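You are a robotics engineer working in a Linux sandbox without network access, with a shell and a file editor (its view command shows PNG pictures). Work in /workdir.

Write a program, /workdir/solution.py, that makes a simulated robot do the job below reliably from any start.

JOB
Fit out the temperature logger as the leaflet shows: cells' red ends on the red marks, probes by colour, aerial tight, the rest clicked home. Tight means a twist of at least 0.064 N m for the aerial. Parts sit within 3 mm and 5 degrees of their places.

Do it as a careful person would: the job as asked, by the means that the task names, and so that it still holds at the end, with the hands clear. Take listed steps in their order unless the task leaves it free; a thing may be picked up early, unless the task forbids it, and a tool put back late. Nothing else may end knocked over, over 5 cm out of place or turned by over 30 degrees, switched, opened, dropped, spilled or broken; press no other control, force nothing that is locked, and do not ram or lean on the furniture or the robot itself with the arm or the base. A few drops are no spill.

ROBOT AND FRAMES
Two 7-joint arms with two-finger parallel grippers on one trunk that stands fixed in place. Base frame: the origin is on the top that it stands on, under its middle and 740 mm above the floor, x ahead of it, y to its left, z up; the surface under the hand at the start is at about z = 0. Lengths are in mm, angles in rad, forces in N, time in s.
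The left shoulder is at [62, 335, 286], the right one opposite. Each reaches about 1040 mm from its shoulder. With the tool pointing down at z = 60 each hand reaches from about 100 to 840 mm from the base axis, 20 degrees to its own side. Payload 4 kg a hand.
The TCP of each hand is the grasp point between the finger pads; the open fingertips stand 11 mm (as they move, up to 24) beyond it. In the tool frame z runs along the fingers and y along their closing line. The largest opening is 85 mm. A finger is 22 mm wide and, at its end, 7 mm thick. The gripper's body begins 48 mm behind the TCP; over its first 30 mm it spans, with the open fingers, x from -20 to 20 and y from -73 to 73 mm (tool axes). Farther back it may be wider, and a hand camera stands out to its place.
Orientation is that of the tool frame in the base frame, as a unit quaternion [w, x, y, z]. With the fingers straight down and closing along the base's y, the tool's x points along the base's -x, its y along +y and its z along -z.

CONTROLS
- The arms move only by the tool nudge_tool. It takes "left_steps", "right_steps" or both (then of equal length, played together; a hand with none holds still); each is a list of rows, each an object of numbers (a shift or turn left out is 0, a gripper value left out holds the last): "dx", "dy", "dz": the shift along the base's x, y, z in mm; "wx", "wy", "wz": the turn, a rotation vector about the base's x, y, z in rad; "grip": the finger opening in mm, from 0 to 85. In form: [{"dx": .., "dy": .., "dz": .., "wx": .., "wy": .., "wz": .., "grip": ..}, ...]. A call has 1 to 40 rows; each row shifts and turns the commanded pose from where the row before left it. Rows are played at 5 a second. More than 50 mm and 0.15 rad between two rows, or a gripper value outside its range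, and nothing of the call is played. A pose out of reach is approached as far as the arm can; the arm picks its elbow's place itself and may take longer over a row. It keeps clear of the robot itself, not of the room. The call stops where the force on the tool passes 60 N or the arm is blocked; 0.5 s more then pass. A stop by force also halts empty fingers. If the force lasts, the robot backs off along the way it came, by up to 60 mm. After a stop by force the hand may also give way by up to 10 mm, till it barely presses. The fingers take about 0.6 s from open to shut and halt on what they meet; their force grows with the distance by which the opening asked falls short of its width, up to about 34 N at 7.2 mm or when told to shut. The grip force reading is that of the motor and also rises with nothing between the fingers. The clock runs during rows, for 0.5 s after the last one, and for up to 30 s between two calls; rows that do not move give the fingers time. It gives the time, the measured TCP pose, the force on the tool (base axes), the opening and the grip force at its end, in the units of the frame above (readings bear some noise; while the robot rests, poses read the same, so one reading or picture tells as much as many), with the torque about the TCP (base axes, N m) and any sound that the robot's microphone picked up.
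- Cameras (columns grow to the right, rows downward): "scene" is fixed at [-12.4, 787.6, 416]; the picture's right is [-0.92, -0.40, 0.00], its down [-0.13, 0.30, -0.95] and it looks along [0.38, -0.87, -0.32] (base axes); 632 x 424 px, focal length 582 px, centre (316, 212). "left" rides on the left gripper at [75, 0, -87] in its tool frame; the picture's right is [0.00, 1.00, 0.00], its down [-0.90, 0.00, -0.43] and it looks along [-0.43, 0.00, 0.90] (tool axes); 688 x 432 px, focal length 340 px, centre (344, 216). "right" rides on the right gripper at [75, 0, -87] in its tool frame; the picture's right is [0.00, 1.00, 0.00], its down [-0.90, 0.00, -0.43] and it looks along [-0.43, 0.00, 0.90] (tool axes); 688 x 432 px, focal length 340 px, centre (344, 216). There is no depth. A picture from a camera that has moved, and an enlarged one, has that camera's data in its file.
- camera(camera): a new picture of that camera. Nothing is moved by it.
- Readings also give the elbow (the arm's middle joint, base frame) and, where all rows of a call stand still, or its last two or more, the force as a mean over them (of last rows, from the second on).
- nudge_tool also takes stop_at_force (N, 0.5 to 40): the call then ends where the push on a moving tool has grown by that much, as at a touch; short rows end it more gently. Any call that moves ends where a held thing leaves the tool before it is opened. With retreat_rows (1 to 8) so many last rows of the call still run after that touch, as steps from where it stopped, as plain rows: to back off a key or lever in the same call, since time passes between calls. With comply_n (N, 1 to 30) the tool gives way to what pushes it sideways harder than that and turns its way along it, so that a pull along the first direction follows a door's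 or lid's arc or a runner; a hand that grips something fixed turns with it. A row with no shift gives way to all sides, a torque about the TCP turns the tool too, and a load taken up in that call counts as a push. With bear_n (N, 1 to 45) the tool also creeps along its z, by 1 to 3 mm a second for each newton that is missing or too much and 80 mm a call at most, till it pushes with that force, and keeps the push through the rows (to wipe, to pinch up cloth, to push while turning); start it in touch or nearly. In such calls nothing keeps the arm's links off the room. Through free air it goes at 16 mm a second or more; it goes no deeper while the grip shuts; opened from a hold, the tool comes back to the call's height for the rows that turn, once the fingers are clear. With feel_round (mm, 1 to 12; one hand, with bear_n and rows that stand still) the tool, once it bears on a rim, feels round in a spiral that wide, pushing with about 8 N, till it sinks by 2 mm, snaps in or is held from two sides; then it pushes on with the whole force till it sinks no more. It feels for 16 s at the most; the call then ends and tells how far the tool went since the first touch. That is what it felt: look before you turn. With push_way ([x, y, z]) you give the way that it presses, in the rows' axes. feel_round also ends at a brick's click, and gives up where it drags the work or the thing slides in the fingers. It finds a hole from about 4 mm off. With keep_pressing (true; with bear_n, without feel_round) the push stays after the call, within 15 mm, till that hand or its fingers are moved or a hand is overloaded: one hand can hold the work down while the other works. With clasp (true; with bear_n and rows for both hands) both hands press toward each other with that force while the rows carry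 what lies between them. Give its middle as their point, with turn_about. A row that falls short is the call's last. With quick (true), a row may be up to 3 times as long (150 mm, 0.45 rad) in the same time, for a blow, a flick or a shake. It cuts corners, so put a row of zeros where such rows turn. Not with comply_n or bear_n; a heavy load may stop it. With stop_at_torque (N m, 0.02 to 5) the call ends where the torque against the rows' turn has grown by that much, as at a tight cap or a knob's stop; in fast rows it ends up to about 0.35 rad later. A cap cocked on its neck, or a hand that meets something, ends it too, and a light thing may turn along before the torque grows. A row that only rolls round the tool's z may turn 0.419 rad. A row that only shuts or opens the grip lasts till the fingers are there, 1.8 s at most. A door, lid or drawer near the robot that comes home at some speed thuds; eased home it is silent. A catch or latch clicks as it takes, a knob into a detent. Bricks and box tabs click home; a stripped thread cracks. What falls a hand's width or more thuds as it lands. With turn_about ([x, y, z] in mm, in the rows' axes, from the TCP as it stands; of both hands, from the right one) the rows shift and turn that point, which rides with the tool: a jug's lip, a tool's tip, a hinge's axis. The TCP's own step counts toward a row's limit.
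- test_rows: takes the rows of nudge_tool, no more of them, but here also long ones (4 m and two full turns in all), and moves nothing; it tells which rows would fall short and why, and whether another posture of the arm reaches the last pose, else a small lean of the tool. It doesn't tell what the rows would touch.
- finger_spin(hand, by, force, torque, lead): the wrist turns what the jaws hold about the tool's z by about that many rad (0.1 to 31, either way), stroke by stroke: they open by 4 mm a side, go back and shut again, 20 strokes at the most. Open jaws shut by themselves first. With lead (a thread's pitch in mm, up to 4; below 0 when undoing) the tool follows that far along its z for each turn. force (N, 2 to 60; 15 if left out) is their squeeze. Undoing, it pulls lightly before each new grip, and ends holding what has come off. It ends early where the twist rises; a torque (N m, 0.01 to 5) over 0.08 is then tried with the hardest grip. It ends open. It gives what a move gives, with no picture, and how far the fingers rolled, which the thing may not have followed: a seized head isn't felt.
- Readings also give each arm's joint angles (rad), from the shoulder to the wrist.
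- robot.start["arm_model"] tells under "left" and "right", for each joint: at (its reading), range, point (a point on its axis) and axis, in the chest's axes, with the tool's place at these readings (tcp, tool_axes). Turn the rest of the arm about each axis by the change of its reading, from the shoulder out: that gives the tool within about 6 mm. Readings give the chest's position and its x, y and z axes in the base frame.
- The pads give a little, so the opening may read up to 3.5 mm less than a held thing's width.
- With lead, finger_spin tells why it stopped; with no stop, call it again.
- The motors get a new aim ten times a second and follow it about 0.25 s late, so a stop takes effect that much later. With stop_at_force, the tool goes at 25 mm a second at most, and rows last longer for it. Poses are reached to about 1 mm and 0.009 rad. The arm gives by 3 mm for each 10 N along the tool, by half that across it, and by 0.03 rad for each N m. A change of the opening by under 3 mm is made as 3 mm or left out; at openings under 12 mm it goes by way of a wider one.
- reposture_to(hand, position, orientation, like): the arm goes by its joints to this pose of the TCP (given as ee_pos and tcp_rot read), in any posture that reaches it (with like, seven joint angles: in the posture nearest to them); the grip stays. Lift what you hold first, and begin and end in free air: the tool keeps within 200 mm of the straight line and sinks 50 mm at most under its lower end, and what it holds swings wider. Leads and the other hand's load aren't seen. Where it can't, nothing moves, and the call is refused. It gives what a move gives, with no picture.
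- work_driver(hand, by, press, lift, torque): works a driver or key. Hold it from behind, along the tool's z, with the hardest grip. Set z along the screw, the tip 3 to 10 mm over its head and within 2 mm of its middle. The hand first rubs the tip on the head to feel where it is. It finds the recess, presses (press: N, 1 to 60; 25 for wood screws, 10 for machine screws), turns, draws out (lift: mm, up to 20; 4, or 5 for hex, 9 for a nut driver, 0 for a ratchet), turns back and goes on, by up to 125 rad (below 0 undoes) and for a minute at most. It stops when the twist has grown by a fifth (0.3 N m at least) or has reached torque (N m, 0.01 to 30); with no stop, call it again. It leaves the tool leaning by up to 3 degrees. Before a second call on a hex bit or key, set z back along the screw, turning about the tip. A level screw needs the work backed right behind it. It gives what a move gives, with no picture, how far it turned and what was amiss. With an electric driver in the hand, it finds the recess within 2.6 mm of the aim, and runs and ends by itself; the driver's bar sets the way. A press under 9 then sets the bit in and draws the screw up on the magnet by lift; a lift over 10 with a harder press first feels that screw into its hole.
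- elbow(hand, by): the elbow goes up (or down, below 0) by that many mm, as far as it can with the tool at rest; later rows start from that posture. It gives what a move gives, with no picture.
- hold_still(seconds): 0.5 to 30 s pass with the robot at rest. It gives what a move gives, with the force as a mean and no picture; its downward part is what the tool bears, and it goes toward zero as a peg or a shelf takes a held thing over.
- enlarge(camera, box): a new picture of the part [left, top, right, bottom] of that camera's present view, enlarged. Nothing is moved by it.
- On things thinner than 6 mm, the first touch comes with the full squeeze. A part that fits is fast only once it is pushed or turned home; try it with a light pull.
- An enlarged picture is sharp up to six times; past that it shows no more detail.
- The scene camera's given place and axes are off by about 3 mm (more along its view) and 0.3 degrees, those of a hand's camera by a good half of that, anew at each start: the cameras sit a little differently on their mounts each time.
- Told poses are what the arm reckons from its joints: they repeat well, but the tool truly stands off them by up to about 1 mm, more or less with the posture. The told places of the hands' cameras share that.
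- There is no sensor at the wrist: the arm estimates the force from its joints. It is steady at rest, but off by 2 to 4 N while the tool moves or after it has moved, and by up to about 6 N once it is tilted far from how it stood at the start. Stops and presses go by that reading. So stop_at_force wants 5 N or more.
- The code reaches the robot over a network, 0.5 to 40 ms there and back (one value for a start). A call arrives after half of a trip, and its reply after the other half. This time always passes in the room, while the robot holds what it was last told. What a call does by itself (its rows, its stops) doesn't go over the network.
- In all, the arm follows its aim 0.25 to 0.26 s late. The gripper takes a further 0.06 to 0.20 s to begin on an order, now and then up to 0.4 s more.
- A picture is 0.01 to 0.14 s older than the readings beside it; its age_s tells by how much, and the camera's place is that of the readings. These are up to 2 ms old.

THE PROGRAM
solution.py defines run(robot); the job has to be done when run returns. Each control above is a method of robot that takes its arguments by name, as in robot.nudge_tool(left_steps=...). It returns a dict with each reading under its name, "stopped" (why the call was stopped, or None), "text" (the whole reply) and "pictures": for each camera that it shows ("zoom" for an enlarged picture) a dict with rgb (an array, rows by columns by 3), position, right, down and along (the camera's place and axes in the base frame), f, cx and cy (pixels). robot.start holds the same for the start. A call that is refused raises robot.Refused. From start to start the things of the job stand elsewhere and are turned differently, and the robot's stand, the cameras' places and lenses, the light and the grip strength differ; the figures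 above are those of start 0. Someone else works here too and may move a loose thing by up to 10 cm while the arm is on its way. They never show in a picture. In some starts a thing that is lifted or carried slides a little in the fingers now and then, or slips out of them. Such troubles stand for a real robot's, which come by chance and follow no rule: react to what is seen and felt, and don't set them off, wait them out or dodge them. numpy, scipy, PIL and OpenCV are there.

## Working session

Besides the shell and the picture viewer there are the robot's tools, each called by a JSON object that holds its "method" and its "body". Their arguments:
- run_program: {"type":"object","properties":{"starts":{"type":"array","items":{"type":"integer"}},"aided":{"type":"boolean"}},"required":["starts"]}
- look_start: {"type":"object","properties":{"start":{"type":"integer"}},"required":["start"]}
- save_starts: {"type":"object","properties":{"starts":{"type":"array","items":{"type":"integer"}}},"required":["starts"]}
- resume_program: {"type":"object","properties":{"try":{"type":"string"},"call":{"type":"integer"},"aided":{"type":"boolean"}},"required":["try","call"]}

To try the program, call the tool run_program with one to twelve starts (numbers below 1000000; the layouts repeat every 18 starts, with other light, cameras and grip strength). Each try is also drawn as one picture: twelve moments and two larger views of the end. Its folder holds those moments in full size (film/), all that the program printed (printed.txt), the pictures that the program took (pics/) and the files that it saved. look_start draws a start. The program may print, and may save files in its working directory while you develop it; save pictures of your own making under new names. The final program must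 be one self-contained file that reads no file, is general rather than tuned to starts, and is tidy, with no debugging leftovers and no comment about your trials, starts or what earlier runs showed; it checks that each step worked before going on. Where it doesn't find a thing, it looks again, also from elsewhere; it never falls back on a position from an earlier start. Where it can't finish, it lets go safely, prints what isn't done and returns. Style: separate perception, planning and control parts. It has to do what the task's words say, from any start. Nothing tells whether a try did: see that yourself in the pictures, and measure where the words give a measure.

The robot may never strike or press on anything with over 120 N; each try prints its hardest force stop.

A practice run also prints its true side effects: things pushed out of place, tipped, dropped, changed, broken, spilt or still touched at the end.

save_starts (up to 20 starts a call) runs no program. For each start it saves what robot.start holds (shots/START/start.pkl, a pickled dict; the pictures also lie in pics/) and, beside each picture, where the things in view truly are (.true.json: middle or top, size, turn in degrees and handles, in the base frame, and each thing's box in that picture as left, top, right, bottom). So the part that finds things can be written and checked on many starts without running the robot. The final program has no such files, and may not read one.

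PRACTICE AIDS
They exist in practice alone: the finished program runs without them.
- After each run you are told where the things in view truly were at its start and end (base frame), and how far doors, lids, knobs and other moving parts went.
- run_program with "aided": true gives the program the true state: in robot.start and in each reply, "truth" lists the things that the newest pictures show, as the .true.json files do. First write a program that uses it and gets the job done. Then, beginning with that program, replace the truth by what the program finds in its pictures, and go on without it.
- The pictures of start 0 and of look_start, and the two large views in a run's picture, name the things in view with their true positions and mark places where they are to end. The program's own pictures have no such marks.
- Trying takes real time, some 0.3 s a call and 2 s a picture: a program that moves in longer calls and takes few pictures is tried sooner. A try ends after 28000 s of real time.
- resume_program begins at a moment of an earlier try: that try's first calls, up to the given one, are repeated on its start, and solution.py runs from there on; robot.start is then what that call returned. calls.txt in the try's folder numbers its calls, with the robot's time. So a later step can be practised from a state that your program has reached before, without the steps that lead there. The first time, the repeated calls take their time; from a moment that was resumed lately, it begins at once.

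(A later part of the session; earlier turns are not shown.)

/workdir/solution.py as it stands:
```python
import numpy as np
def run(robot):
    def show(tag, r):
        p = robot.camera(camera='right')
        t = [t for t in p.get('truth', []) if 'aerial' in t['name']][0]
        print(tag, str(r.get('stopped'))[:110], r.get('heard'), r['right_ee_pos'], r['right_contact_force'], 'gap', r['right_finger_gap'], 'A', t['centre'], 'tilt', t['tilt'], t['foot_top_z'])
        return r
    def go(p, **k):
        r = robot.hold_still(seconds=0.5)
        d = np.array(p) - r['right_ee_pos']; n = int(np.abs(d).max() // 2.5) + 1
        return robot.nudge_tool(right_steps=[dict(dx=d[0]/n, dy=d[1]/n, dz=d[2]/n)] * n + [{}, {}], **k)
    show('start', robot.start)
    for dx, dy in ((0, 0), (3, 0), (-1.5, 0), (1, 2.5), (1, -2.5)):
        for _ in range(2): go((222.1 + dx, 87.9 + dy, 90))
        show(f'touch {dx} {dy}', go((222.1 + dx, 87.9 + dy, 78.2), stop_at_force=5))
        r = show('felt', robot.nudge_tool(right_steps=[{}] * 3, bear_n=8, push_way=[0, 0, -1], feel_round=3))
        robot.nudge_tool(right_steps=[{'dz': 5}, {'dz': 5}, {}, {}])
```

```bash
cd /workdir && python build.py && wc -l solution.py src/*.py && cat build.py && cat dev/sum.sh dev/bad.sh
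```

```text
2158 lines
  2158 solution.py
   132 src/a_geometry.py
   358 src/b_models.py
   586 src/c_perception.py
   425 src/d_planning.py
   570 src/e_control.py
    76 src/kin.py
  4305 total
import sys,re
parts=[open(f'/workdir/src/{n}.py').read().strip('\n') for n in ('a_geometry','b_models','c_perception','d_planning','e_control')]
s='\n\n\n'.join(parts)+'\n'
if 'final' in sys.argv: s=''.join(l for l in s.splitlines(True) if not l.rstrip().endswith('# DEV'))
else:
    s+=open('/workdir/dev/log.py').read()
    for a in sys.argv[1:]: s+='\n'+open(a).read()
open('/workdir/solution.py','w').write(s); compile(s,'solution.py','exec'); print(len(s.splitlines()),'lines')
#!/bin/bash
# one line per move with anything unusual
for d in runs/$1_start*; do python3 - $d <<'PY'
import sys,re
d=sys.argv[1]; out=[]; cur=None
LIM={'cell':9.5,'cover':22,'display':9.5,'stick':8.5,'aerial':6,'probe':8.5}
for l in open(d+'/log.txt'):
    m=re.match(r'\[(\d+)[^\]]*\] (.*)',l)
    if not m: continue
    n,t=m.groups(); nums=lambda s:[float(x) for x in re.search(r'\[(.*?)\]',s).group(1).split()]
    if t.startswith('move'):
        cur=re.match(r'move (.*?) (left|right)',t).group(1); lean=re.search(r'lean (\S+)',t).group(1); cost=float(re.search(r'cost (\S+)',t).group(1))
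        tag=f"{cur}({lean})"
        if cost>3: out.append(f"{n}:{tag} cost{cost}")
    elif t.startswith('touch'):
        v=nums(t)
        if v[2]>LIM[cur.split()[-1]]: out.append(f"{n}:{tag} touch{v[2]}")
    elif t.startswith('felt'): out.append(f"{n}:felt{nums(t)} clicks{t.split()[-1]}")
    elif t.startswith('pushed') and t.split()[-1]=='0': out.append(f"{n}:{tag} noclick{nums(t)[2]}")
    elif t.startswith('in hand') and 'SLID' in t: out.append(f"{n}:{tag} SLID")
    elif t.startswith('pressed'): out.append(f"{n}:{t[:50]}")
    elif t.startswith('spin'): out.append('spin'+('T' if 'twist' in t else '-')+'/'.join(t.split()[-3:-1]))
    elif t.startswith('Setback') or t.startswith('Not fit'): out.append(f"{n}:{t[:70]}")
    elif t.startswith(('short','no way')): out.append(f"{n}:{t[:18]}")
    elif t.startswith(('find','track')) and ' False ' in t and int(n)>90: out.append(f"{n}:miss {t.split('[')[0]}{re.search(r'(\S+) False',t).group(1)}")
    elif t.startswith('misfit') and t.split()[-1]=='True':
        a,b,c=map(float,t.split()[-4:-1])
        if a>1.5 or abs(b)>1.8 or c>0.04: out.append(f"{n}:{t}")
    elif t.startswith('reply') and re.search('thud|crack|overload|blocked',t): out.append(f"{n}:{t[:90]}")
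print(d.split('start')[1],'; '.join(out))
PY
done
#!/bin/bash
# lists finds that were refused or wrong
for d in runs/$1_start*; do python3 - $d <<'PY'
import sys,re
d=sys.argv[1]
for l in open(d+'/log.txt'):
    if ' find ' in l or ' track ' in l or 'Setback' in l or 'calibrate' in l:
        m=re.search(r'ERR\[(.*?)\]',l); e=max(abs(float(x)) for x in m.group(1).split()) if m else 0
        if 'False' in l or e>7 or 'Setback' in l: print(d.split('start')[1],l.strip()[:130])
PY
done
```

```bash
cd /workdir && cat src/e_control.py | head -520
```

```text
# =====================================================================================
# Control
# =====================================================================================

PRESS_FORCE = 33


class Setback(Exception):
    """A step went wrong in a way that a fresh look and another try may mend."""


class Link:
    """The robot, with its latest readings and a count of the clicks that it has heard."""

    def __init__(self, robot):
        self.robot, self.readings, self.clicks = robot, dict(robot.start), 0

    def call(self, name, **arguments):
        try:
            reply = getattr(self.robot, name)(**arguments)
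        except self.robot.Refused as refusal:
            raise Setback(f"{name} was refused: {refusal}") from refusal
        self.readings.update(reply)
        self.clicks += any(sound in str(reply.get("heard")) for sound in ("snap", "click"))
        heard(name, arguments, reply)  # DEV
        return reply


@dataclass
class Load:
    """A part in the fingers: its pose in the tool frame, its width there, and the pose it came from."""
    part: Thing
    grasp: np.ndarray
    width: float
    origin: np.ndarray


class Arm:
    """The moves of one arm, with its gripper and its camera."""

    OPEN, HIGH, GIVE = 85.0, 380.0, 0.3

    def __init__(self, link, side):
        self.link, self.side, self.camera, self.load = link, side, Camera(), None
        start = link.readings
        self.planner = Planner(side, start["arm_model"][side], np.array(start["chest position"]))
        self.first_view = View(start["pictures"][side], self.camera, self.pose, self.gap)

    def reading(self, name):
        return self.link.readings[f"{self.side}_{name}"]

    @property
    def pose(self):
        w, x, y, z = self.reading("tcp_rot")
        return frame(Rotation.from_quat([x, y, z, w]).as_matrix(), self.reading("ee_pos"))

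    @property
    def gap(self):
        return float(np.clip(self.reading("finger_gap"), 0, self.OPEN))

    def cloud(self, *gaps):
        """Points on the hand and on what it holds, in the tool frame."""
        clouds = [HAND_BODY.cloud] + [fingers(round(gap)).cloud for gap in (self.gap, *gaps) if gap is not None]
        if self.load:
            clouds.append(carry(self.load.grasp, self.load.part.kind.cloud))
        return np.concatenate(clouds)

    def rows(self, path, step=45.0, turn_step=0.14):
        """The rows that lead from where the tool stands through some poses."""
        rows = []
        for before, after in itertools.pairwise([self.pose, *path]):
            change = np.append(after[:3, 3] - before[:3, 3], rotvec(after @ inverse(before)))
            count = max(1, math.ceil(distance(before, after) / step), math.ceil(turn_between(before, after) / turn_step))
            rows += [dict(zip(("dx", "dy", "dz", "wx", "wy", "wz"), (change / count).tolist())) for _ in range(count)]
        return rows

    def play(self, rows, **options):
        """Plays rows, makes sure that the load is still there, and tells why they stopped, if they did."""
        for first in range(0, len(rows), 40):
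            stopped = self.link.call("nudge_tool", **{f"{self.side}_steps": rows[first:first + 40]}, **options)["stopped"]
            self.check_load(stopped)
            if stopped:
                return stopped
        return None

    def check_load(self, stopped):
        if self.load and ("left the tool" in str(stopped) or self.gap < 0.4 * self.load.width):
            part, self.load = self.load.part, None
            part.last_place = self.pose[:3, 3]
            raise Setback(f"the {part.name} slipped out of the fingers")

    def follow(self, path, step=45.0, gap=None):
        """Goes through poses in free air; empty fingers may take a new opening."""
        rows, goal = self.rows(path, step) + [{}, {}], path[-1]
        if gap is not None and not self.load:
            rows[0]["grip"] = float(gap)
        stopped = self.play(rows)
        if not stopped and 4 < distance(self.pose, goal) < 20:
            stopped = self.play(self.rows([goal], 10) + [{}, {}])
        if stopped or distance(self.pose, goal) > 6 or turn_between(self.pose, goal) > 0.06:
            note("short", self.side, stopped, self.pose, goal, self.reading("joint angles"))  # DEV
            self.planner.shunned.append(goal)
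            raise Setback(f"the {self.side} arm did not get where it was sent")

    def reaches(self, path):
        """Whether the robot itself finds every pose of a way within reach."""
        rows = self.rows(path[::-1 - len(path) // 38][::-1], 1000, 3)
        reply = self.link.call("test_rows", **{f"{self.side}_steps": rows})
        return "fall short" not in reply["text"]

    def can_tour(self, relief, poses):
        return self.planner.can_tour(relief, self.reading("joint angles"), [self.pose, *poses], self.cloud(self.OPEN))

    def reposture(self, goal):
        """Goes by the joints, high over the table, into the usual posture over a goal."""
        self.follow([shifted(self.pose, Z * max(0, self.HIGH - self.pose[2, 3]))])
        over = shifted(goal, Z * max(0, self.HIGH - goal[2, 3]))
        reply = self.link.call("reposture_to", hand=self.side, position=over[:3, 3].tolist(),
                               orientation=np.roll(Rotation.from_matrix(over[:3, :3]).as_quat(), 1).tolist(),
                               like=self.planner.kinematics.posture(over)[0].tolist())
        self.check_load(reply["stopped"])

    def travel(self, relief, goal, gap=None):
        """Goes up, across and down to a pose; the fingers go to their new opening on the way across."""
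        for goes_first in (self.planner.station(400, 250), self.planner.in_the_open(goal), None):
            way = self.planner.way(relief, self.reading("joint angles"), self.pose, goal, self.cloud(gap))
            if way and self.reaches(way + [goal]):
                break
            note("no way", self.side, bool(way), goal, self.reading("joint angles"))  # DEV
            if goes_first is None:
                self.planner.shunned.append(goal)
                raise Setback(f"the {self.side} arm has no way to its goal")
            self.reposture(goes_first)
        if distance(self.pose, way[0]) > 2:
            self.follow(way[:1], 25)
        self.follow(way[1:], gap=gap)
        if distance(self.pose, goal) > 2:
            self.follow([goal], 20)

    def settle(self, goal, tolerance=0.4):
        """Closes in on a pose that is near by."""
        for _ in range(5):
            if distance(self.pose, goal) < tolerance and turn_between(self.pose, goal) < 0.008:
                break
            self.follow([goal], 8)

    def feel_to(self, goal, force=7.0):
        """Goes toward a pose until something is touched, and tells how far it then is."""
        for _ in range(3):
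            before = self.pose
            stopped = self.play(self.rows([goal], 2.5) + [{}], stop_at_force=force)
            if not stopped or distance(before, self.pose) < 1.5:
                break
        return distance(self.pose, goal)

    def push_down(self, force, rows=8, **options):
        """Bears down with a force, takes the push off again, and tells how the push ended."""
        stopped = self.play([{} for _ in range(rows)], bear_n=force, push_way=[0, 0, -1], **options)
        note("bore", self.pose, self.reading("contact_force"))  # DEV
        self.play([{"dz": self.GIVE * max(0.0, self.reading("contact_force")[2] - 2)}, {}, {}])
        return str(stopped)

    def feel_in(self, force):
        """Feels round on a rim for the hole, pushes in, and tells whether it found one."""
        return "sank" in self.push_down(force, 3, feel_round=3)

    def grip(self, gap):
        if gap > 0:
            self.load = None
        self.play([{"grip": float(gap)}, {}, {}])

    def held(self):
        return self.load and Thing(self.load.part.name, self.load.part.kind, self.pose @ self.load.grasp)

    def look(self, target=None, width=None):
        """A view of the hand's camera, enlarged so that it spans a width round the target."""
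        if target is None:
            picture = self.link.call("camera", camera=self.side)["pictures"][self.side]
        else:
            view = self.first_view
            size = np.array(view.rgb.shape[1::-1])
            target = carry(view.tool @ inverse(self.pose), target)
            half = np.clip(width * view.scale(target) / size[0], 1 / 6, 0.99) * size / 2
            middle = np.clip(view.project(target), half, size - half)
            box = np.append(middle - half, middle + half).round().astype(int).tolist()
            picture = self.link.call("enlarge", camera=self.side, box=box)["pictures"]["zoom"]
        return View(picture, self.camera, self.pose, self.gap, self.held())


class Job:
    """Fits the parts one after the other, and checks each."""

    ATTEMPTS = 12
    SURVEYS = ([(320, 40), (320, 280), (320, 520)], [(400, 0), (380, 200), (300, 420)])

    def __init__(self, robot):
        self.link, self.scene = Link(robot), Scene()
        self.arms = {side: Arm(self.link, side) for side in ("right", "left")}
        self.planners = [arm.planner for arm in self.arms.values()]
        self.arm = self.arms["left"]
        self.surveys = itertools.cycle(self.SURVEYS)
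        self.presses = collections.Counter()
        self.missed_at = {}

    # ----- getting about

    def relief(self, *without):
        if self.scene.leaflet.pose is None:
            return Relief([self.scene.stand, Thing("unknown", UNKNOWN, np.eye(4))])
        return Relief(self.scene.obstacles(*without))

    def park(self):
        """Takes the working arm out of the way."""
        home = self.arm.planner.station(320, 520)
        if distance(self.arm.pose, home) > 10:
            self.arm.travel(self.relief(), home, Arm.OPEN)
        return True

    def use(self, side):
        """Makes one arm the working one."""
        if self.arm.side != side:
            self.park()
            self.arm = self.arms[side]
        return self.arm

    def use_nearer(self, place):
        return self.use("left" if place[1] > 70 else "right" if place[1] < -70 else self.arm.side)

    # ----- looking

    def survey(self):
        """Views of the whole table from both arms."""
        views, stations, relief = [], next(self.surveys), self.relief()
        for side in self.arms:
            arm, taken = self.use(side), []
            for station in stations:
                arm.travel(relief, arm.planner.station(*station), Arm.OPEN)
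                taken.append(arm.look())
            arm.camera.balance(taken)
            views += taken
        return views

    def look_at(self, target, height, width, tried=(), switch_cost=2.5):
        """Views of a place from three sides, by the working arm unless the other sees it much better."""
        relief, options = self.relief(), []
        for arm in sorted(self.arms.values(), key=lambda arm: arm is not self.arm):
            extra = 0 if arm is self.arm else switch_cost
            if all(cost > extra for cost, _, _ in options):
                options += [(cost + extra, arm, poses)
                            for cost, poses in arm.planner.lookouts(relief, arm.pose, target, height, tried)]
        if not options:
            raise Setback("there is no place to look from")
        options = [(arm, poses) for _, arm, poses in sorted(options, key=lambda option: option[0])]
        arm, poses = next(((arm, poses) for arm, poses in options[:6] if arm.can_tour(relief, poses)), options[0])
        self.use(arm.side)
        views = []
        for pose in poses:
            arm.travel(relief, pose, Arm.OPEN)
            views.append(arm.look(target, width))
        return views

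    def calibrate(self, side):
        arm, views = self.use(side), []
        for _ in range(4):
            views += self.look_at(self.scene.case.pose[:3, 3], 250, 420, [view.tool for view in views], math.inf)
            if len(views) > 3 and self.scene.calibrate(arm.camera, views[-6:]):
                return
        raise Setback("the case doesn't look as it should")

    def take_stock(self):
        """Finds the case, the leaflet, the boards and the parts."""
        scene, views = self.scene, self.survey()
        if not (scene.find(scene.case, views) and scene.find(scene.leaflet, views)):
            raise Setback("the case and the leaflet are not both to be seen")
        for side in ("left", "right"):
            self.calibrate(side)
        for thing in scene.loose():
            if DARK not in thing.kind.keys[0]:
                scene.find(thing, views)
        for board in scene.boards:
            if board.pose is not None:
                self.look_round(board.middle)
        return True

    def look_round(self, place, tried=()):
        """Checks all that is round a place, and searches there for things that are missing."""
        self.use_nearer(place)
        views = self.look_at(place * (1, 1, 0), 340, 620, tried)
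        self.scene.review(views)
        for thing in self.scene.loose():
            if thing.pose is None:
                self.scene.find(thing, views, place, 190, 0.8)
        return views

    def look_closely(self, thing, tried):
        """Measures a thing and checks what lies near it; tells whether the thing is there."""
        scene, radius = self.scene, thing.kind.radius
        on_case = distance(thing.pose, scene.case.pose) < 130
        if not on_case:
            self.use_nearer(thing.middle)
        views = self.look_at(thing.middle, 160 + 1.4 * radius, 3.2 * radius + 90, tried)
        tried.append(views[0].tool)
        if on_case and not scene.track(scene.case, views):
            self.find_case()
            views = self.look_at(thing.middle, 160 + 1.4 * radius, 3.2 * radius + 90, tried)
        if thing.fast and scene.track(thing, views) or scene.find(thing, views, thing.middle, 60):
            scene.review(views, thing)
            thing.doubtful = False
            return True
        scene.phantoms.append(Thing("phantom", thing.kind, thing.pose))
        scene.lose(thing)
        return False

    def examine(self, thing):
        """Makes sure of a thing's pose; if it isn't where it was, looks round there, then everywhere."""
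        scene, tried = self.scene, []
        if thing.pose is not None and self.look_closely(thing, tried):
            return
        scene.phantoms.clear()
        place, sides = thing.last_place, []
        for wide in (False, False, True, True):
            if wide:
                views = self.survey()
                scene.review(views)
                scene.find(thing, views, proof=0.6)
            elif place is not None:
                sides.append(self.look_round(place, sides)[0].tool)
            if thing.pose is not None and self.look_closely(thing, tried):
                scene.phantoms.clear()
                return
        raise Setback(f"the {thing.name} is not to be seen")

    def find_case(self):
        """Makes sure of the case's pose, wherever it has gone."""
        scene, tried = self.scene, []
        for _ in range(2):
            views = self.look_at(scene.case.pose[:3, 3], 330, 620, tried)
            tried.append(views[0].tool)
            if scene.track(scene.case, views) or scene.find(scene.case, views):
                return views
        if not scene.find(scene.case, self.survey()):
            raise Setback("the case is not to be seen")
        return self.look_at(scene.case.pose[:3, 3], 330, 620)

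    # ----- handling

    def check_part(self, part):
        """A last look at a part from just over it. One that is twice measured alike counts as there."""
        view = self.arm.look(part.middle, 3 * part.kind.radius + 40)
        if not self.scene.track(part, [view], leeway((3, 3, 0.1), (0.002, 0.002, 0.02)), 0.7):
            before, self.missed_at[part] = self.missed_at.get(part), part.pose
            if before is None or mismatch(part.kind, before, part.pose) > 5:
                raise Setback(f"the {part.name} is no longer where it was")

    def pick(self, part, move):
        arm, kind, relief = self.use(move.side), part.kind, self.relief()
        planned, tool = part.pose, move.pick.tool
        grasp = inverse(tool) @ planned
        tips = carry(tool, Z * tip_reach(move.width))
        height = max(30, carry(planned, kind.corners)[:, 2].max() + 14 - tips[2])
        hover = shifted(tool, tool[:3, 2] * height / tool[2, 2])
        hover = shifted(hover, Z * max(0, 10 - relief.room(carry(hover, arm.cloud(move.pick.gap)), 6)))
        arm.travel(relief, hover, move.pick.gap)
        self.check_part(part)
        tool = kind.nearest_twin(part.pose, planned) @ inverse(grasp)
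        above = shifted(tool, way_out(tool) * height)
        if distance(arm.pose, above) > 8:
            arm.travel(relief, above)
        arm.settle(above, 0.6)
        if arm.feel_to(shifted(tool, way_out(tool) * 2)) > 3:
            arm.follow([above], 10)
            raise Setback(f"something is in the way of the fingers at the {part.name}")
        arm.feel_to(tool)
        note("pick at", part, inverse(tool) @ arm.pose, arm.reading("contact_force"))  # DEV
        arm.grip(0)
        note("gripped", arm.gap, move.width)  # DEV
        if not move.width - 4 < arm.gap < move.width + 2.5:
            arm.grip(move.pick.gap)
            arm.follow([above], 10)
            raise Setback(f"the fingers did not close on the {part.name} as they should")
        arm.load = Load(part, squared(inverse(arm.pose) @ tool, grasp, kind), move.width, tool @ grasp)
        self.scene.lose(part)
        self.presses[part] = 0
        arm.follow([shifted(arm.pose, Z * 22)], 6)

    def put_down(self, hold):
        arm, load, over = self.arm, self.arm.load, shifted(hold.tool, Z * 20)
        arm.travel(self.relief(), over)
        arm.settle(over, 0.8)
        arm.feel_to(shifted(hold.tool, -Z), 5)
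        self.scene.place(load.part, arm.pose @ load.grasp)
        arm.grip(hold.gap)

    def put_for(self, goals, like):
        load = self.arm.load
        return best_put(self.arm.planner, self.relief(), load.part.kind, load.grasp, load.width, goals, like)

    def let_go(self):
        """Puts what a hand still holds back where it came from, or else on the bare table."""
        for arm in self.arms.values():
            if arm.load:
                load = self.use(arm.side).load
                back = Hold(load.origin @ inverse(load.grasp), load.width + PLAYS[-1][0], 0)
                spots = itertools.chain(*parking_poses(self.relief(), load.part.kind))
                self.put_down(self.put_for([load.origin], back.tool) or self.put_for(spots, arm.pose) or back)

    def aim(self):
        """Measures the part in the fingers and the case under it; tells whether the case is there."""
        arm, scene, load = self.arm, self.scene, self.arm.load
        held = arm.held()
        views = [arm.look(), arm.look((held.middle + scene.seat(load.part)[:3, 3]) / 2, 3 * held.kind.radius + 30)]
        scene.regauge(held, views)
        load.grasp = inverse(arm.pose) @ held.pose
        for view in views:
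            view.hand[1:] = [held]
        return scene.track(scene.case, views, leeway((5, 5, 0.3), (0.001, 0.001, 0.05)), 0.8)

    def deliver(self, put):
        """Takes the load to its seat; if it has slid, or the case has moved, or it misses, aims anew."""
        arm, load = self.arm, self.arm.load
        part, kind = load.part, load.part.kind
        for _ in range(4):
            hover = shifted(put.tool, Z * (kind.handling.depth + 16))
            arm.travel(self.relief(), hover)
            aimed = self.aim()
            if not aimed:
                self.find_case()
                self.use(arm.side)
            seat = self.scene.seat(part)
            tool = kind.nearest_twin(seat, put.tool @ load.grasp) @ inverse(load.grasp)
            note("aim", inverse(put.tool) @ tool)  # DEV
            if distance(tool, put.tool) > 3.5 or turn_between(tool, put.tool) > 0.05:
                put = self.put_for([seat], tool)
                if put is None:
                    break
                aimed = aimed and distance(put.tool, tool) < 2 and distance(hover, tool) < kind.handling.depth + 28
            if aimed and self.insert(tool):
                part.pose = seat
                return arm.grip(put.gap)
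        raise Setback(f"the {part.name} could not be brought into its seat")

    def insert(self, tool):
        """Lowers the load and pushes or screws it home; tells whether it may be let go there."""
        arm, part = self.arm, self.arm.load.part
        handling = part.kind.handling
        arm.settle(shifted(tool, Z * (handling.depth + 8)), 1.0)
        arm.settle(shifted(tool, Z * (handling.depth + 2.5)), 0.3)
        clicks = self.link.clicks
        on_rim = arm.feel_to(tool, 5) > handling.entry
        note("touch", arm.pose[:3, 3] - tool[:3, 3], arm.reading("contact_force"))  # DEV
        if on_rim:
            on_rim = not arm.feel_in(handling.force)
            note("felt", arm.pose[:3, 3] - tool[:3, 3], arm.reading("contact_force"), self.link.clicks - clicks)  # DEV
        if part.kind is AERIAL:
            entered = not on_rim
            if entered:
                part.pose = self.scene.seat(part)
                part.fast = self.screw_down(tool)
        else:
            if self.link.clicks == clicks:
                arm.push_down(handling.force)
                note("pushed", arm.pose[:3, 3] - tool[:3, 3], arm.reading("contact_force"), self.link.clicks - clicks)  # DEV
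            if self.link.clicks == clicks and distance(arm.pose, tool) > 3:
                arm.feel_in(handling.force)
                note("felt", arm.pose[:3, 3] - tool[:3, 3], arm.reading("contact_force"), self.link.clicks - clicks)  # DEV
            part.fast = self.link.clicks > clicks
            entered = part.fast or arm.pose[2, 3] - tool[2, 3] < 0.6 * handling.depth
        if not entered:
            arm.follow([shifted(arm.pose, Z * 20)], 5)
        return entered

    def screw_down(self, tool):
        """Turns the aerial between the fingers, down to a tool pose, and tells whether it ends tight."""
        arm = self.arm
        arm.grip(25)
        for rise, torque in ((3, 0.12), (0, 0.12), (0, 0.12), (0, 0.08)):
            arm.feel_to(shifted(arm.pose, Z * min(0, tool[2, 3] + rise - arm.pose[2, 3])), 5)
            reply = self.link.call("finger_spin", hand=arm.side, by=31, force=20, torque=torque, lead=1.0)
            note("spin", reply["stopped"], reply.get("fingers rolled"), arm.pose[2, 3] - tool[2, 3], arm.gap)  # DEV
            if reply["stopped"]:
                break
        return "twist" in str(reply["stopped"])

    def drive_home(self, part):
        """Presses a part that stands in its seat home with the fingertips, or screws it down."""
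        self.presses[part] += 1
        standing = shifted(self.scene.seat(part), Z * self.scene.misfit(part)[1])
        choice = best_press(self.planners, self.relief(part), part.kind, standing)
        if choice is None:
            raise Setback(f"there is no room for the fingers over the {part.name}")
        arm, hold = self.use(choice[0]), choice[1]
        over = shifted(hold.tool, Z * (15 if hold.gap == 0 else part.kind.corners[:, 2].max()))
        arm.travel(self.relief(), over, hold.gap)
        arm.settle(over)
        if part.kind is AERIAL:
            arm.feel_to(hold.tool)
            part.fast = self.screw_down(shifted(hold.tool, self.scene.seat(part)[:3, 3] - standing[:3, 3]))
        else:
            arm.feel_to(shifted(hold.tool, -Z * 4), 5)
            arm.push_down(PRESS_FORCE)
            note("pressed", part, arm.pose[:3, 3] - hold.tool[:3, 3])  # DEV
            part.fast = True
        arm.follow([over], 10)

    # ----- the job

    def fit_step(self, part):
        """Looks at a part and does the next thing that it needs; tells whether it is fitted."""
        scene = self.scene
        for other in scene.loose():
            if other.doubtful and other is not part:
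                with contextlib.suppress(Setback):
                    self.examine(other)
                other.doubtful = False
        self.examine(part)
        sideways, upward, turn = scene.misfit(part)
        note("misfit", part.name, sideways, upward, turn, part.fast)  # DEV
        if part.fast and sideways < 3 and upward < 2.5 and turn < 0.08:
```

```bash
cd /workdir && sed -n 520,600p src/e_control.py; cat dev/log.py
```

```text
        if part.fast and sideways < 3 and upward < 2.5 and turn < 0.08:
            part.fitted, part.pose = True, scene.seat(part)
        elif sideways < 3.5 and turn < 0.2 and upward < part.kind.handling.depth and (
                self.presses[part] < 2 or part.kind is AERIAL and upward < 5):
            self.drive_home(part)
        else:
            move = next_move(self.planners, self.relief(part), part, scene.seat(part))
            if move is None:
                raise Setback(f"there is no room to take hold of the {part.name}")
            note("move", part.name, move)  # DEV
            self.pick(part, move)
            if np.allclose(move.goal, scene.seat(part)):
                self.deliver(move.put)
            else:
                self.put_down(move.put)
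        return part.fitted

    def inspect(self):
        """Looks the logger over; a part that doesn't show in its seat counts as not fitted."""
        scene, views = self.scene, self.find_case()
        for part in scene.parts:
            shown = scene.showing(part, views)
            if shown and not scene.track(part, shown, leeway((1, 1, 1), (0.01, 0.01, 0.01)), 0.8):
                part.fitted = False
        return True

    def persist(self, step):
        """Repeats a step until it is done, and tells whether it is."""
        for _ in range(self.ATTEMPTS):
            try:
                self.let_go()
                if step():
                    return True
            except Setback as setback:
                print(f"Setback: {setback}.")
        return False

    def fit_all(self):
        """Fits the parts that are not yet fitted, in their order; stops at one that can't be."""
        return all(part.fitted or self.persist(functools.partial(self.fit_step, part)) for part in self.scene.parts)

    def run(self):
        if self.persist(self.take_stock) and self.fit_all() and self.persist(self.inspect):
            self.fit_all()
        self.persist(self.park)
        missing = [part.name for part in self.scene.parts if not part.fitted]
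        print(f"Not fitted: {', '.join(missing)}." if missing else "All parts are fitted.")


def run(robot):
    Job(robot).run()

# ---- development logging (not in the final build)
import pickle, time as _time
np.set_printoptions(precision=1, suppress=True, linewidth=200)
_D = dict(n=0, t=0, truth={}, calls=0, log=open("log.txt", "w"), saves=0)
def _f(v):
    if isinstance(v, Thing): return v.name
    if isinstance(v, Move):
        l = lambda T: round(math.degrees(angle_between(-Z, T[:3, 2])))
        return f"{v.side} w{v.width} cost {v.cost:.2f} ({v.pick.cost:.2f},{v.put.cost:.2f}) lean {l(v.pick.tool)},{l(v.put.tool)} gaps {v.pick.gap},{v.put.gap} to {v.goal[:3,3]}"
    if isinstance(v, np.ndarray) and v.shape == (4, 4): return f"{v[:3,3]}r{np.degrees(rotvec(v))}"
    if isinstance(v, (float, np.floating)): return f"{v:.2f}"
    if isinstance(v, list) and v and isinstance(v[0], View): return f"<{len(v)}v>"
    return str(v)[:260]
def _save(tag, thing, pose, views):
    _D["saves"] += 1
    ims = []
    for v in views[:3]:
        im = (255 * (v.rgb / 255.) ** 0.7).astype(np.uint8)
        if pose is not None:
            o = Outline(thing.kind, pose, v, [])
            for uv in v.project(o.points): cv2.circle(im, tuple((uv * 16).round().astype(int)), 14, (0, 255, 0), -1, cv2.LINE_AA, 4)
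        ims.append(im)
    cv2.imwrite(f"o{_D['saves']:03d}_{tag}_{thing.name.replace(' ', '_')}.jpg", np.hstack(ims)[..., ::-1])
    return _D["saves"]
_NAMES = {"first cell": "lithium cell", "second cell": "lithium cell", "cover": "battery cover", "display": "display module", "case": "logger case", "leaflet": "logger leaflet"}
def _err(thing, pose):
    c = _D["truth"].get(_NAMES.get(thing.name, thing.name))
    if not c or pose is None: return ""
    m = carry(pose, thing.kind.centre) if thing.kind.level is None else pose[:3, 3]
    t = min(c, key=lambda t: np.linalg.norm(m - t["centre"]))
    return f"ERR{m - t['centre']}" if thing.kind.level is None else f"ERR{(m - t['centre'])[:2]}"
def note(tag, *v):
    extra = ""
    if tag in ("find", "track", "calibrate"):
        extra = _err(v[0], v[1]); extra += f" #{_save(tag, v[0], v[1], v[-1])}"
        v = (v[0], None if v[1] is None else carry(v[1], v[0].kind.centre), None if v[1] is None else f"tilt{math.degrees(angle_between(Z, v[1][:3,2])):.0f}", *v[2:])
    if tag == "in hand":
        held, tool, firm, slid, took, views = v; k = held.kind; was = inverse(tool) @ held.pose
        def d(sg):
            a = inverse(tool) @ sg.pose
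            return f"{carry(a, k.centre) - carry(was, k.centre)} ry{np.degrees(rotvec(a @ inverse(was)))[1]:.1f} {sg.support:.2f} {_err(held, sg.pose)}"
        best = slid if took else firm
        extra = f"#{_save('hand', held, best.pose, views)}"
        v = (held, "firm", d(firm), "slid", d(slid), "SLID" if took else "")
    line = f"[{_D['calls']} {_D['t']:.0f}s] {tag} " + " ".join(map(_f, v)) + " " + extra
    print(line, file=_D["log"], flush=True)
    if tag in ("short", "no way"): print(line[:200])
def heard(name, arguments, reply):
    _D["calls"] += 1; _D["t"] = reply.get("time_s", _D["t"])
    if "pictures" in reply and name in ("camera", "enlarge"):
        seen = {}
        for t in reply.get("truth", []): seen.setdefault(t["name"], []).append(t)
        _D["truth"].update(seen)
    if name == "test_rows":
        if "short" in reply["text"]: note("test_rows", reply["text"])
    elif reply.get("heard") or (reply.get("stopped") and "stop_at_force" not in arguments) or "feel_round" in arguments:
        note("reply", name, reply.get("heard"), reply.get("stopped"), {k: v for k, v in reply.items() if not k.startswith(("left_", "right_", "left j", "right j", "chest", "truth", "pictures", "text", "time_s", "stopped", "heard", "stops so"))})
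_print = print
def print(*a, **k):
    _print(*a, **k)
    if "file" not in k: _print(f"[{_D['calls']}]", *a, file=_D["log"], flush=True)
_trace = open("trace.txt", "w"); _events = open("events.pkl", "wb")
_heard = heard
def heard(name, arguments, reply):
    _heard(name, arguments, reply)
    side = next((s for s in ("left", "right") if f"{s}_steps" in arguments), arguments.get("hand") or arguments.get("camera"))
    rows = arguments.get(f"{side}_steps", [])
    tot = np.array([[r.get(k, 0) for k in ("dx", "dy", "dz")] for r in rows]).sum(0) if rows else ""
    grip = [r["grip"] for r in rows if "grip" in r]
    opts = {k: v for k, v in arguments.items() if not k.endswith("_steps") and k not in ("hand", "camera", "like", "orientation")}
    g = lambda k: reply.get(f"{side}_{k}")
    _print(_D["calls"], f"{_D['t']:.1f}", name, side, len(rows) or "", tot, grip or "", opts or "", *(() if name in ("test_rows", "camera", "enlarge") else ("->", g("ee_pos"), "F", g("contact_force"), "T", g("wrist_torque"), "gap", g("finger_gap"), reply.get("heard") or "", str(reply.get("stopped") or "")[:90])), file=_trace, flush=True)
_view_init = View.__init__
def _vi(self, *a):
    _view_init(self, *a); self.call = _D["calls"]; self.gap = a[3]
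View.__init__ = _vi
def _dump(what, scene, thing, views, **k):
    things = [scene.case, scene.leaflet, *scene.boards, *scene.parts]
    pickle.dump(dict(what=what, n=_D["saves"] + 1, name=thing.name, k=k, truth=dict(_D["truth"]),
        held=(thing.pose if what == 'regauge' else None), things={t.name: (t.pose, t.fast, t.fitted) for t in things},
        views=[dict(call=v.call, told=v.told, focal=v.focal, centre=v.centre, tool=v.tool, held=[(t.name, t.pose) for t in v.hand[1:]], gap=v.gap, cast=v.camera.cast, error=v.camera.error) for v in views]), _events); _events.flush()
def _wrap(name):
    old = getattr(Scene, name)
    def new(self, thing, views, *a, **k):
        _dump(name, self, thing, views, a=a, kw=k); return old(self, thing, views, *a, **k)
    setattr(Scene, name, new)
for _n in ("find", "track", "regauge"):
    if hasattr(Scene, _n): _wrap(_n)
```

{"method": "run_program", "body": {"starts": [82,83,84,86,87,89], "aided": true}}

```text
start 82: the program ran to its end; ended at 1050 s after 623 calls; force stops 0; side effects: none; picture: runs/021_start82/film.png
truly, at the start (base frame, mm): logger case middle [301.0, 90.0, 29.0], turned -79.0 degrees; lithium cell middle [392.0, 478.0, 13.0], turned -20.0 degrees; lithium cell middle [342.0, 271.0, 23.0], turned 12.0 degrees; battery cover middle [425.0, 382.0, 28.0], turned -103.0 degrees; display module middle [321.0, -151.0, 22.0], turned 146.0 degrees; memory stick middle [457.0, -183.0, 6.0], turned 11.0 degrees; aerial middle [364.0, -198.0, 53.0], turned -88.0 degrees; red probe middle [416.0, -127.0, 55.0], turned -88.0 degrees; yellow probe middle [418.0, -203.0, 55.0], turned -88.0 degrees; green probe middle [414.0, -89.0, 55.0], turned -88.0 degrees; purple probe middle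 [417.0, -165.0, 55.0], turned -88.0 degrees; logger leaflet middle [582.0, 164.0, 133.0], turned -87.0 degrees; probe board middle [358.0, -148.0, 13.0], turned -88.0 degrees; battery board middle [365.0, 350.0, 7.0], turned -89.0 degrees
truly, at the end (base frame, mm): logger case middle [301.0, 89.0, 29.0], turned -79.0 degrees; battery cover middle [253.0, 81.0, 52.0], turned -79.0 degrees; display module middle [288.0, 143.0, 40.0], turned -80.0 degrees; memory stick middle [304.0, 60.0, 48.0], turned -81.0 degrees; aerial middle [358.0, 15.0, 82.0], turned -82.0 degrees; red probe middle [327.0, 180.0, 65.0], turned -83.0 degrees; yellow probe middle [334.0, 142.0, 65.0], turned -83.0 degrees; green probe middle [341.0, 105.0, 65.0], turned -83.0 degrees; purple probe middle [348.0, 68.0, 65.0], turned -85.0 degrees; battery board middle [365.0, 350.0, 7.0], turned -89.0 degrees
All parts are fitted.

start 83: the program ran to its end; ended at 973 s after 584 calls; force stops 0; side effects: none; picture: runs/021_start83/film.png
truly, at the start (base frame, mm): logger case middle [322.0, 122.0, 29.0], turned 141.0 degrees; lithium cell middle [336.0, 421.0, 23.0], turned 15.0 degrees; lithium cell middle [335.0, 312.0, 23.0], turned 179.0 degrees; battery cover middle [446.0, 367.0, 26.0], turned 166.0 degrees; display module middle [351.0, -102.0, 22.0], turned -70.0 degrees; memory stick middle [389.0, -55.0, 9.0], turned 13.0 degrees; aerial middle [351.0, -214.0, 53.0], turned -89.0 degrees; red probe middle [404.0, -144.0, 55.0], turned -89.0 degrees; yellow probe middle [406.0, -220.0, 55.0], turned -89.0 degrees; green probe middle [403.0, -106.0, 55.0], turned -89.0 degrees; purple probe middle [405.0, -182.0, 55.0], turned -89.0 degrees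; probe board middle [347.0, -164.0, 13.0], turned -89.0 degrees; logger leaflet middle [607.0, 67.0, 133.0], turned -94.0 degrees; battery board middle [370.0, 346.0, 7.0], turned -91.0 degrees
truly, at the end (base frame, mm): logger case middle [322.0, 122.0, 29.0], turned 141.0 degrees; battery cover middle [353.0, 160.0, 52.0], turned 141.0 degrees; display module middle [367.0, 89.0, 40.0], turned 141.0 degrees; memory stick middle [301.0, 143.0, 48.0], turned 141.0 degrees; aerial middle [231.0, 142.0, 82.0], turned -83.0 degrees; red probe middle [361.0, 36.0, 65.0], turned -94.0 degrees; yellow probe middle [332.0, 60.0, 65.0], turned -59.0 degrees; green probe middle [302.0, 84.0, 65.0], turned -78.0 degrees; purple probe middle [273.0, 108.0, 65.0], turned -83.0 degrees; battery board middle [370.0, 346.0, 7.0], turned -91.0 degrees
All parts are fitted.

start 84: the program ran to its end; ended at 1115 s after 673 calls; force stops 0; side effects: none; picture: runs/021_start84/film.png
truly, at the start (base frame, mm): logger case middle [304.0, 76.0, 29.0], turned -72.0 degrees; lithium cell middle [282.0, 422.0, 23.0], turned 131.0 degrees; lithium cell middle [277.0, 359.0, 23.0], turned -2.0 degrees; battery cover middle [370.0, 395.0, 26.0], turned -72.0 degrees; display module middle [318.0, -100.0, 22.0], turned 77.0 degrees; memory stick middle [268.0, -274.0, 6.0], turned 114.0 degrees; aerial middle [312.0, -205.0, 53.0], turned -90.0 degrees; red probe middle [366.0, -136.0, 55.0], turned -90.0 degrees; yellow probe middle [366.0, -212.0, 55.0], turned -90.0 degrees; green probe middle [366.0, -98.0, 55.0], turned -90.0 degrees; purple probe middle [366.0, -174.0, 55.0], turned -90.0 degrees; logger leaflet middle [538.0, 114.0, 133.0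], turned -89.0 degrees; battery board middle [318.0, 349.0, 7.0], turned -89.0 degrees; probe board middle [308.0, -155.0, 13.0], turned -90.0 degrees
truly, at the end (base frame, mm): logger case middle [304.0, 76.0, 29.0], turned -72.0 degrees; battery cover middle [257.0, 61.0, 52.0], turned -72.0 degrees; display module middle [284.0, 127.0, 40.0], turned -72.0 degrees; memory stick middle [310.0, 46.0, 48.0], turned 108.0 degrees; aerial middle [370.0, 9.0, 82.0], turned -113.0 degrees; red probe middle [317.0, 169.0, 65.0], turned -98.0 degrees; yellow probe middle [329.0, 133.0, 65.0], turned -88.0 degrees; green probe middle [341.0, 97.0, 65.0], turned -86.0 degrees; purple probe middle [353.0, 61.0, 65.0], turned -84.0 degrees; battery board middle [318.0, 348.0, 7.0], turned -88.0 degrees
Setback: the display is no longer where it was.
All parts are fitted.

start 86: the program ran to its end; ended at 1056 s after 648 calls; force stops 0; side effects: none; picture: runs/021_start86/film.png
truly, at the start (base frame, mm): logger case middle [289.0, -28.0, 29.0], turned -136.0 degrees; lithium cell middle [277.0, 285.0, 23.0], turned -2.0 degrees; lithium cell middle [255.0, 124.0, 13.0], turned 149.0 degrees; battery cover middle [401.0, 225.0, 22.0], turned -95.0 degrees; display module middle [222.0, -238.0, 22.0], turned 128.0 degrees; memory stick middle [407.0, -321.0, 10.0], turned -87.0 degrees; aerial middle [309.0, -312.0, 53.0], turned -85.0 degrees; red probe middle [357.0, -238.0, 55.0], turned -85.0 degrees; yellow probe middle [363.0, -314.0, 55.0], turned -85.0 degrees; green probe middle [354.0, -201.0, 55.0], turned -85.0 degrees; purple probe middle [360.0, -276.0, 55.0], turned -85.0 degrees; logger leaflet middle [565.0, 0.0,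 133.0], turned -95.0 degrees; probe board middle [301.0, -262.0, 13.0], turned -85.0 degrees
truly, at the end (base frame, mm): logger case middle [289.0, -28.0, 29.0], turned -136.0 degrees; battery cover middle [255.0, 7.0, 52.0], turned -136.0 degrees; display module middle [327.0, 12.0, 40.0], turned -137.0 degrees; memory stick middle [265.0, -46.0, 48.0], turned 43.0 degrees; aerial middle [257.0, -116.0, 82.0], turned -83.0 degrees; red probe middle [379.0, -1.0, 65.0], turned -65.0 degrees; yellow probe middle [351.0, -27.0, 65.0], turned -69.0 degrees; green probe middle [324.0, -53.0, 65.0], turned -112.0 degrees; purple probe middle [296.0, -79.0, 65.0], turned -88.0 degrees
Setback: the memory stick is no longer where it was.
[558 938s] no way right True [350.5 -26.1  96. ]r[167.1  66.8  -0.1] [2.316, -0.782, 1.918, 2.314, 1.072, 0.859, -0.688] 
All parts are fitted.

start 87: the program ran to its end; ended at 1244 s after 704 calls; force stops 0; side effects: none; picture: runs/021_start87/film.png
truly, at the start (base frame, mm): logger case middle [249.0, 23.0, 29.0], turned 150.0 degrees; lithium cell middle [278.0, 340.0, 23.0], turned 0.0 degrees; lithium cell middle [249.0, 241.0, 23.0], turned 160.0 degrees; battery cover middle [335.0, 244.0, 28.0], turned -113.0 degrees; display module middle [299.0, -204.0, 22.0], turned -125.0 degrees; memory stick middle [283.0, -295.0, 16.0], turned -78.0 degrees; aerial middle [325.0, -262.0, 53.0], turned -78.0 degrees; red probe middle [364.0, -184.0, 55.0], turned -78.0 degrees; yellow probe middle [380.0, -258.0, 55.0], turned -78.0 degrees; green probe middle [357.0, -146.0, 55.0], turned -78.0 degrees; purple probe middle [372.0, -221.0, 55.0], turned -78.0 degrees; logger leaflet middle [537.0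, 151.0, 133.0], turned -86.0 degrees; probe board middle [311.0, -214.0, 13.0], turned -78.0 degrees; battery board middle [313.0, 305.0, 7.0], turned -90.0 degrees
truly, at the end (base frame, mm): logger case middle [249.0, 23.0, 29.0], turned 149.0 degrees; battery cover middle [274.0, 65.0, 52.0], turned -31.0 degrees; display module middle [298.0, -2.0, 40.0], turned 150.0 degrees; memory stick middle [225.0, 40.0, 48.0], turned 149.0 degrees; aerial middle [-78.0, 112.0, 7.0], turned 50.0 degrees; red probe middle [364.0, -184.0, 55.0], turned -78.0 degrees; yellow probe middle [380.0, -258.0, 55.0], turned -78.0 degrees; green probe middle [357.0, -147.0, 55.0], turned -78.0 degrees; purple probe middle [372.0, -221.0, 55.0], turned -78.0 degrees; battery board middle [313.0, 305.0, 7.0], turned -90.0 degrees
24.8 316. ]r[  46.6 -173.9   -0. ] [0.579, -0.258, -0.082, 2.039, -0.026, 1.36, 1.962] 
[659 1082s] no way left False [-48.6 224.8 316. ]r[  46.6 -173.9   -0. ] [0.237, 0.084, 0.016, 1.538, -0.003, 1.522, -1.789] 
[661 1095s] no way left False [-48.6 224.8 316. ]r[  46.6 -173.9   -0. ] [0.478, 0.147, -0.075, 1.466, 0.009, 1.529, 2.063] 
Setback: the left arm has no way to its goal.
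[664 1098s] no way left False [-73.4 317.5 316. ]r[  0. 180.   0.] [0.717, -0.307, -0.265, 2.063, -0.079, 1.381, 2.187] 
[666 1112s] no way left False [-73.4 317.5 316. ]r[  0. 180.   0.] [0.211, 0.087, -0.016, 1.534, 0.0, 1.525, -1.794] 
[668 1126s] no way left False [-73.4 317.5 316. ]r[  0. 180.   0.] [-0.571, 0.239, -1.23, 1.517, 0.225, 1.541, 2.482] 
Setback: the left arm has no way to its goal.
[674 1135s] no way left False [ 12.6 199.1 316. ]r[173.9 -46.6   0. ] [-1.545, -0.833, -0.84, 1.96, -0.6, 1.772, 1.285] 
[676 1146s] no way left False [ 12.6 199.1 316. ]r[173.9 -46.6   0. ] [0.176, 0.089, -0.058, 1.532, 0.005, 1.524, -1.803] 
[678 1152s] no way left False [ 12.6 199.1 316. ]r[173.9 -46.6   0. ] [0.513, 0.166, -0.08, 1.442, 0.014, 1.532, -0.07] 
Setback: the left arm has no way to its goal.
[684 1159s] no way left False [ 85.1 469.8 316. ]r[180.  -0.   0.] [0.56, -0.192, 0.414, 1.986, 0.082, 1.333, -0.171] 
[686 1166s] no way left False [ 85.1 469.8 316. ]r[180.  -0.   0.] [0.29, 0.08, 0.068, 1.539, -0.003, 1.518, -1.794] 
[688 1172s] no way left False [ 85.1 469.8 316. ]r[180.  -0.   0.] [0.185, 0.021, 0.038, 1.606, 0.0, 1.513, -0.143] 
Setback: the left arm has no way to its goal.
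[691 1178s] no way left False [-48.6 224.8 316. ]r[  46.6 -173.9   -0. ] [0.609, -0.258, -0.066, 2.04, -0.016, 1.358, 1.946] 
[693 1192s] no way left False [-48.6 224.8 316. ]r[  46.6 -173.9   -0. ] [0.22, 0.082, -0.005, 1.538, -0.003, 1.518, -1.798] 
[695 1204s] no way left False [-48.6 224.8 316. ]r[  46.6 -173.9   -0. ] [0.466, 0.147, -0.093, 1.466, 0.014, 1.527, 2.061] 
Setback: the left arm has no way to its goal.
[698 1208s] no way left False [-73.4 317.5 316. ]r[  0. 180.   0.] [0.726, -0.312, -0.255, 2.066, -0.08, 1.377, 2.185] 
[700 1221s] no way left False [-73.4 317.5 316. ]r[  0. 180.   0.] [0.222, 0.086, -0.002, 1.538, -0.005, 1.52, -1.791] 
[702 1236s] no way left False [-73.4 317.5 316. ]r[  0. 180.   0.] [-0.565, 0.253, -1.248, 1.511, 0.243, 1.55, 2.466] 
Setback: the left arm has no way to its goal.
Not fitted: aerial, purple probe, green probe, yellow probe, red probe.

start 89: the program ran to its end; ended at 1025 s after 608 calls; force stops 0; side effects: none; picture: runs/021_start89/film.png
truly, at the start (base frame, mm): logger case middle [271.0, 109.0, 29.0], turned 22.0 degrees; lithium cell middle [344.0, 391.0, 23.0], turned -2.0 degrees; lithium cell middle [378.0, 237.0, 13.0], turned -128.0 degrees; battery cover middle [447.0, 422.0, 27.0], turned 122.0 degrees; display module middle [254.0, -124.0, 12.0], turned 51.0 degrees; memory stick middle [354.0, -188.0, 16.0], turned 107.0 degrees; aerial middle [381.0, -221.0, 53.0], turned -84.0 degrees; red probe middle [428.0, -147.0, 55.0], turned -84.0 degrees; yellow probe middle [436.0, -223.0, 55.0], turned -84.0 degrees; green probe middle [425.0, -110.0, 55.0], turned -84.0 degrees; purple probe middle [432.0, -185.0, 55.0], turned -84.0 degrees; logger leaflet middle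 [620.0, 95.0, 133.0], turned -91.0 degrees; probe board middle [372.0, -172.0, 13.0], turned -84.0 degrees; battery board middle [378.0, 355.0, 7.0], turned -92.0 degrees
truly, at the end (base frame, mm): logger case middle [271.0, 109.0, 29.0], turned 22.0 degrees; battery cover middle [289.0, 64.0, 52.0], turned -158.0 degrees; display module middle [221.0, 86.0, 40.0], turned 22.0 degrees; memory stick middle [300.0, 118.0, 48.0], turned 22.0 degrees; aerial middle [332.0, 180.0, 82.0], turned -87.0 degrees; red probe middle [177.0, 116.0, 65.0], turned -155.0 degrees; yellow probe middle [212.0, 130.0, 65.0], turned -81.0 degrees; green probe middle [247.0, 145.0, 65.0], turned -132.0 degrees; purple probe middle [282.0, 159.0, 65.0], turned -126.0 degrees; battery board middle [378.0, 355.0, 7.0], turned -92.0 degrees
All parts are fitted.
```

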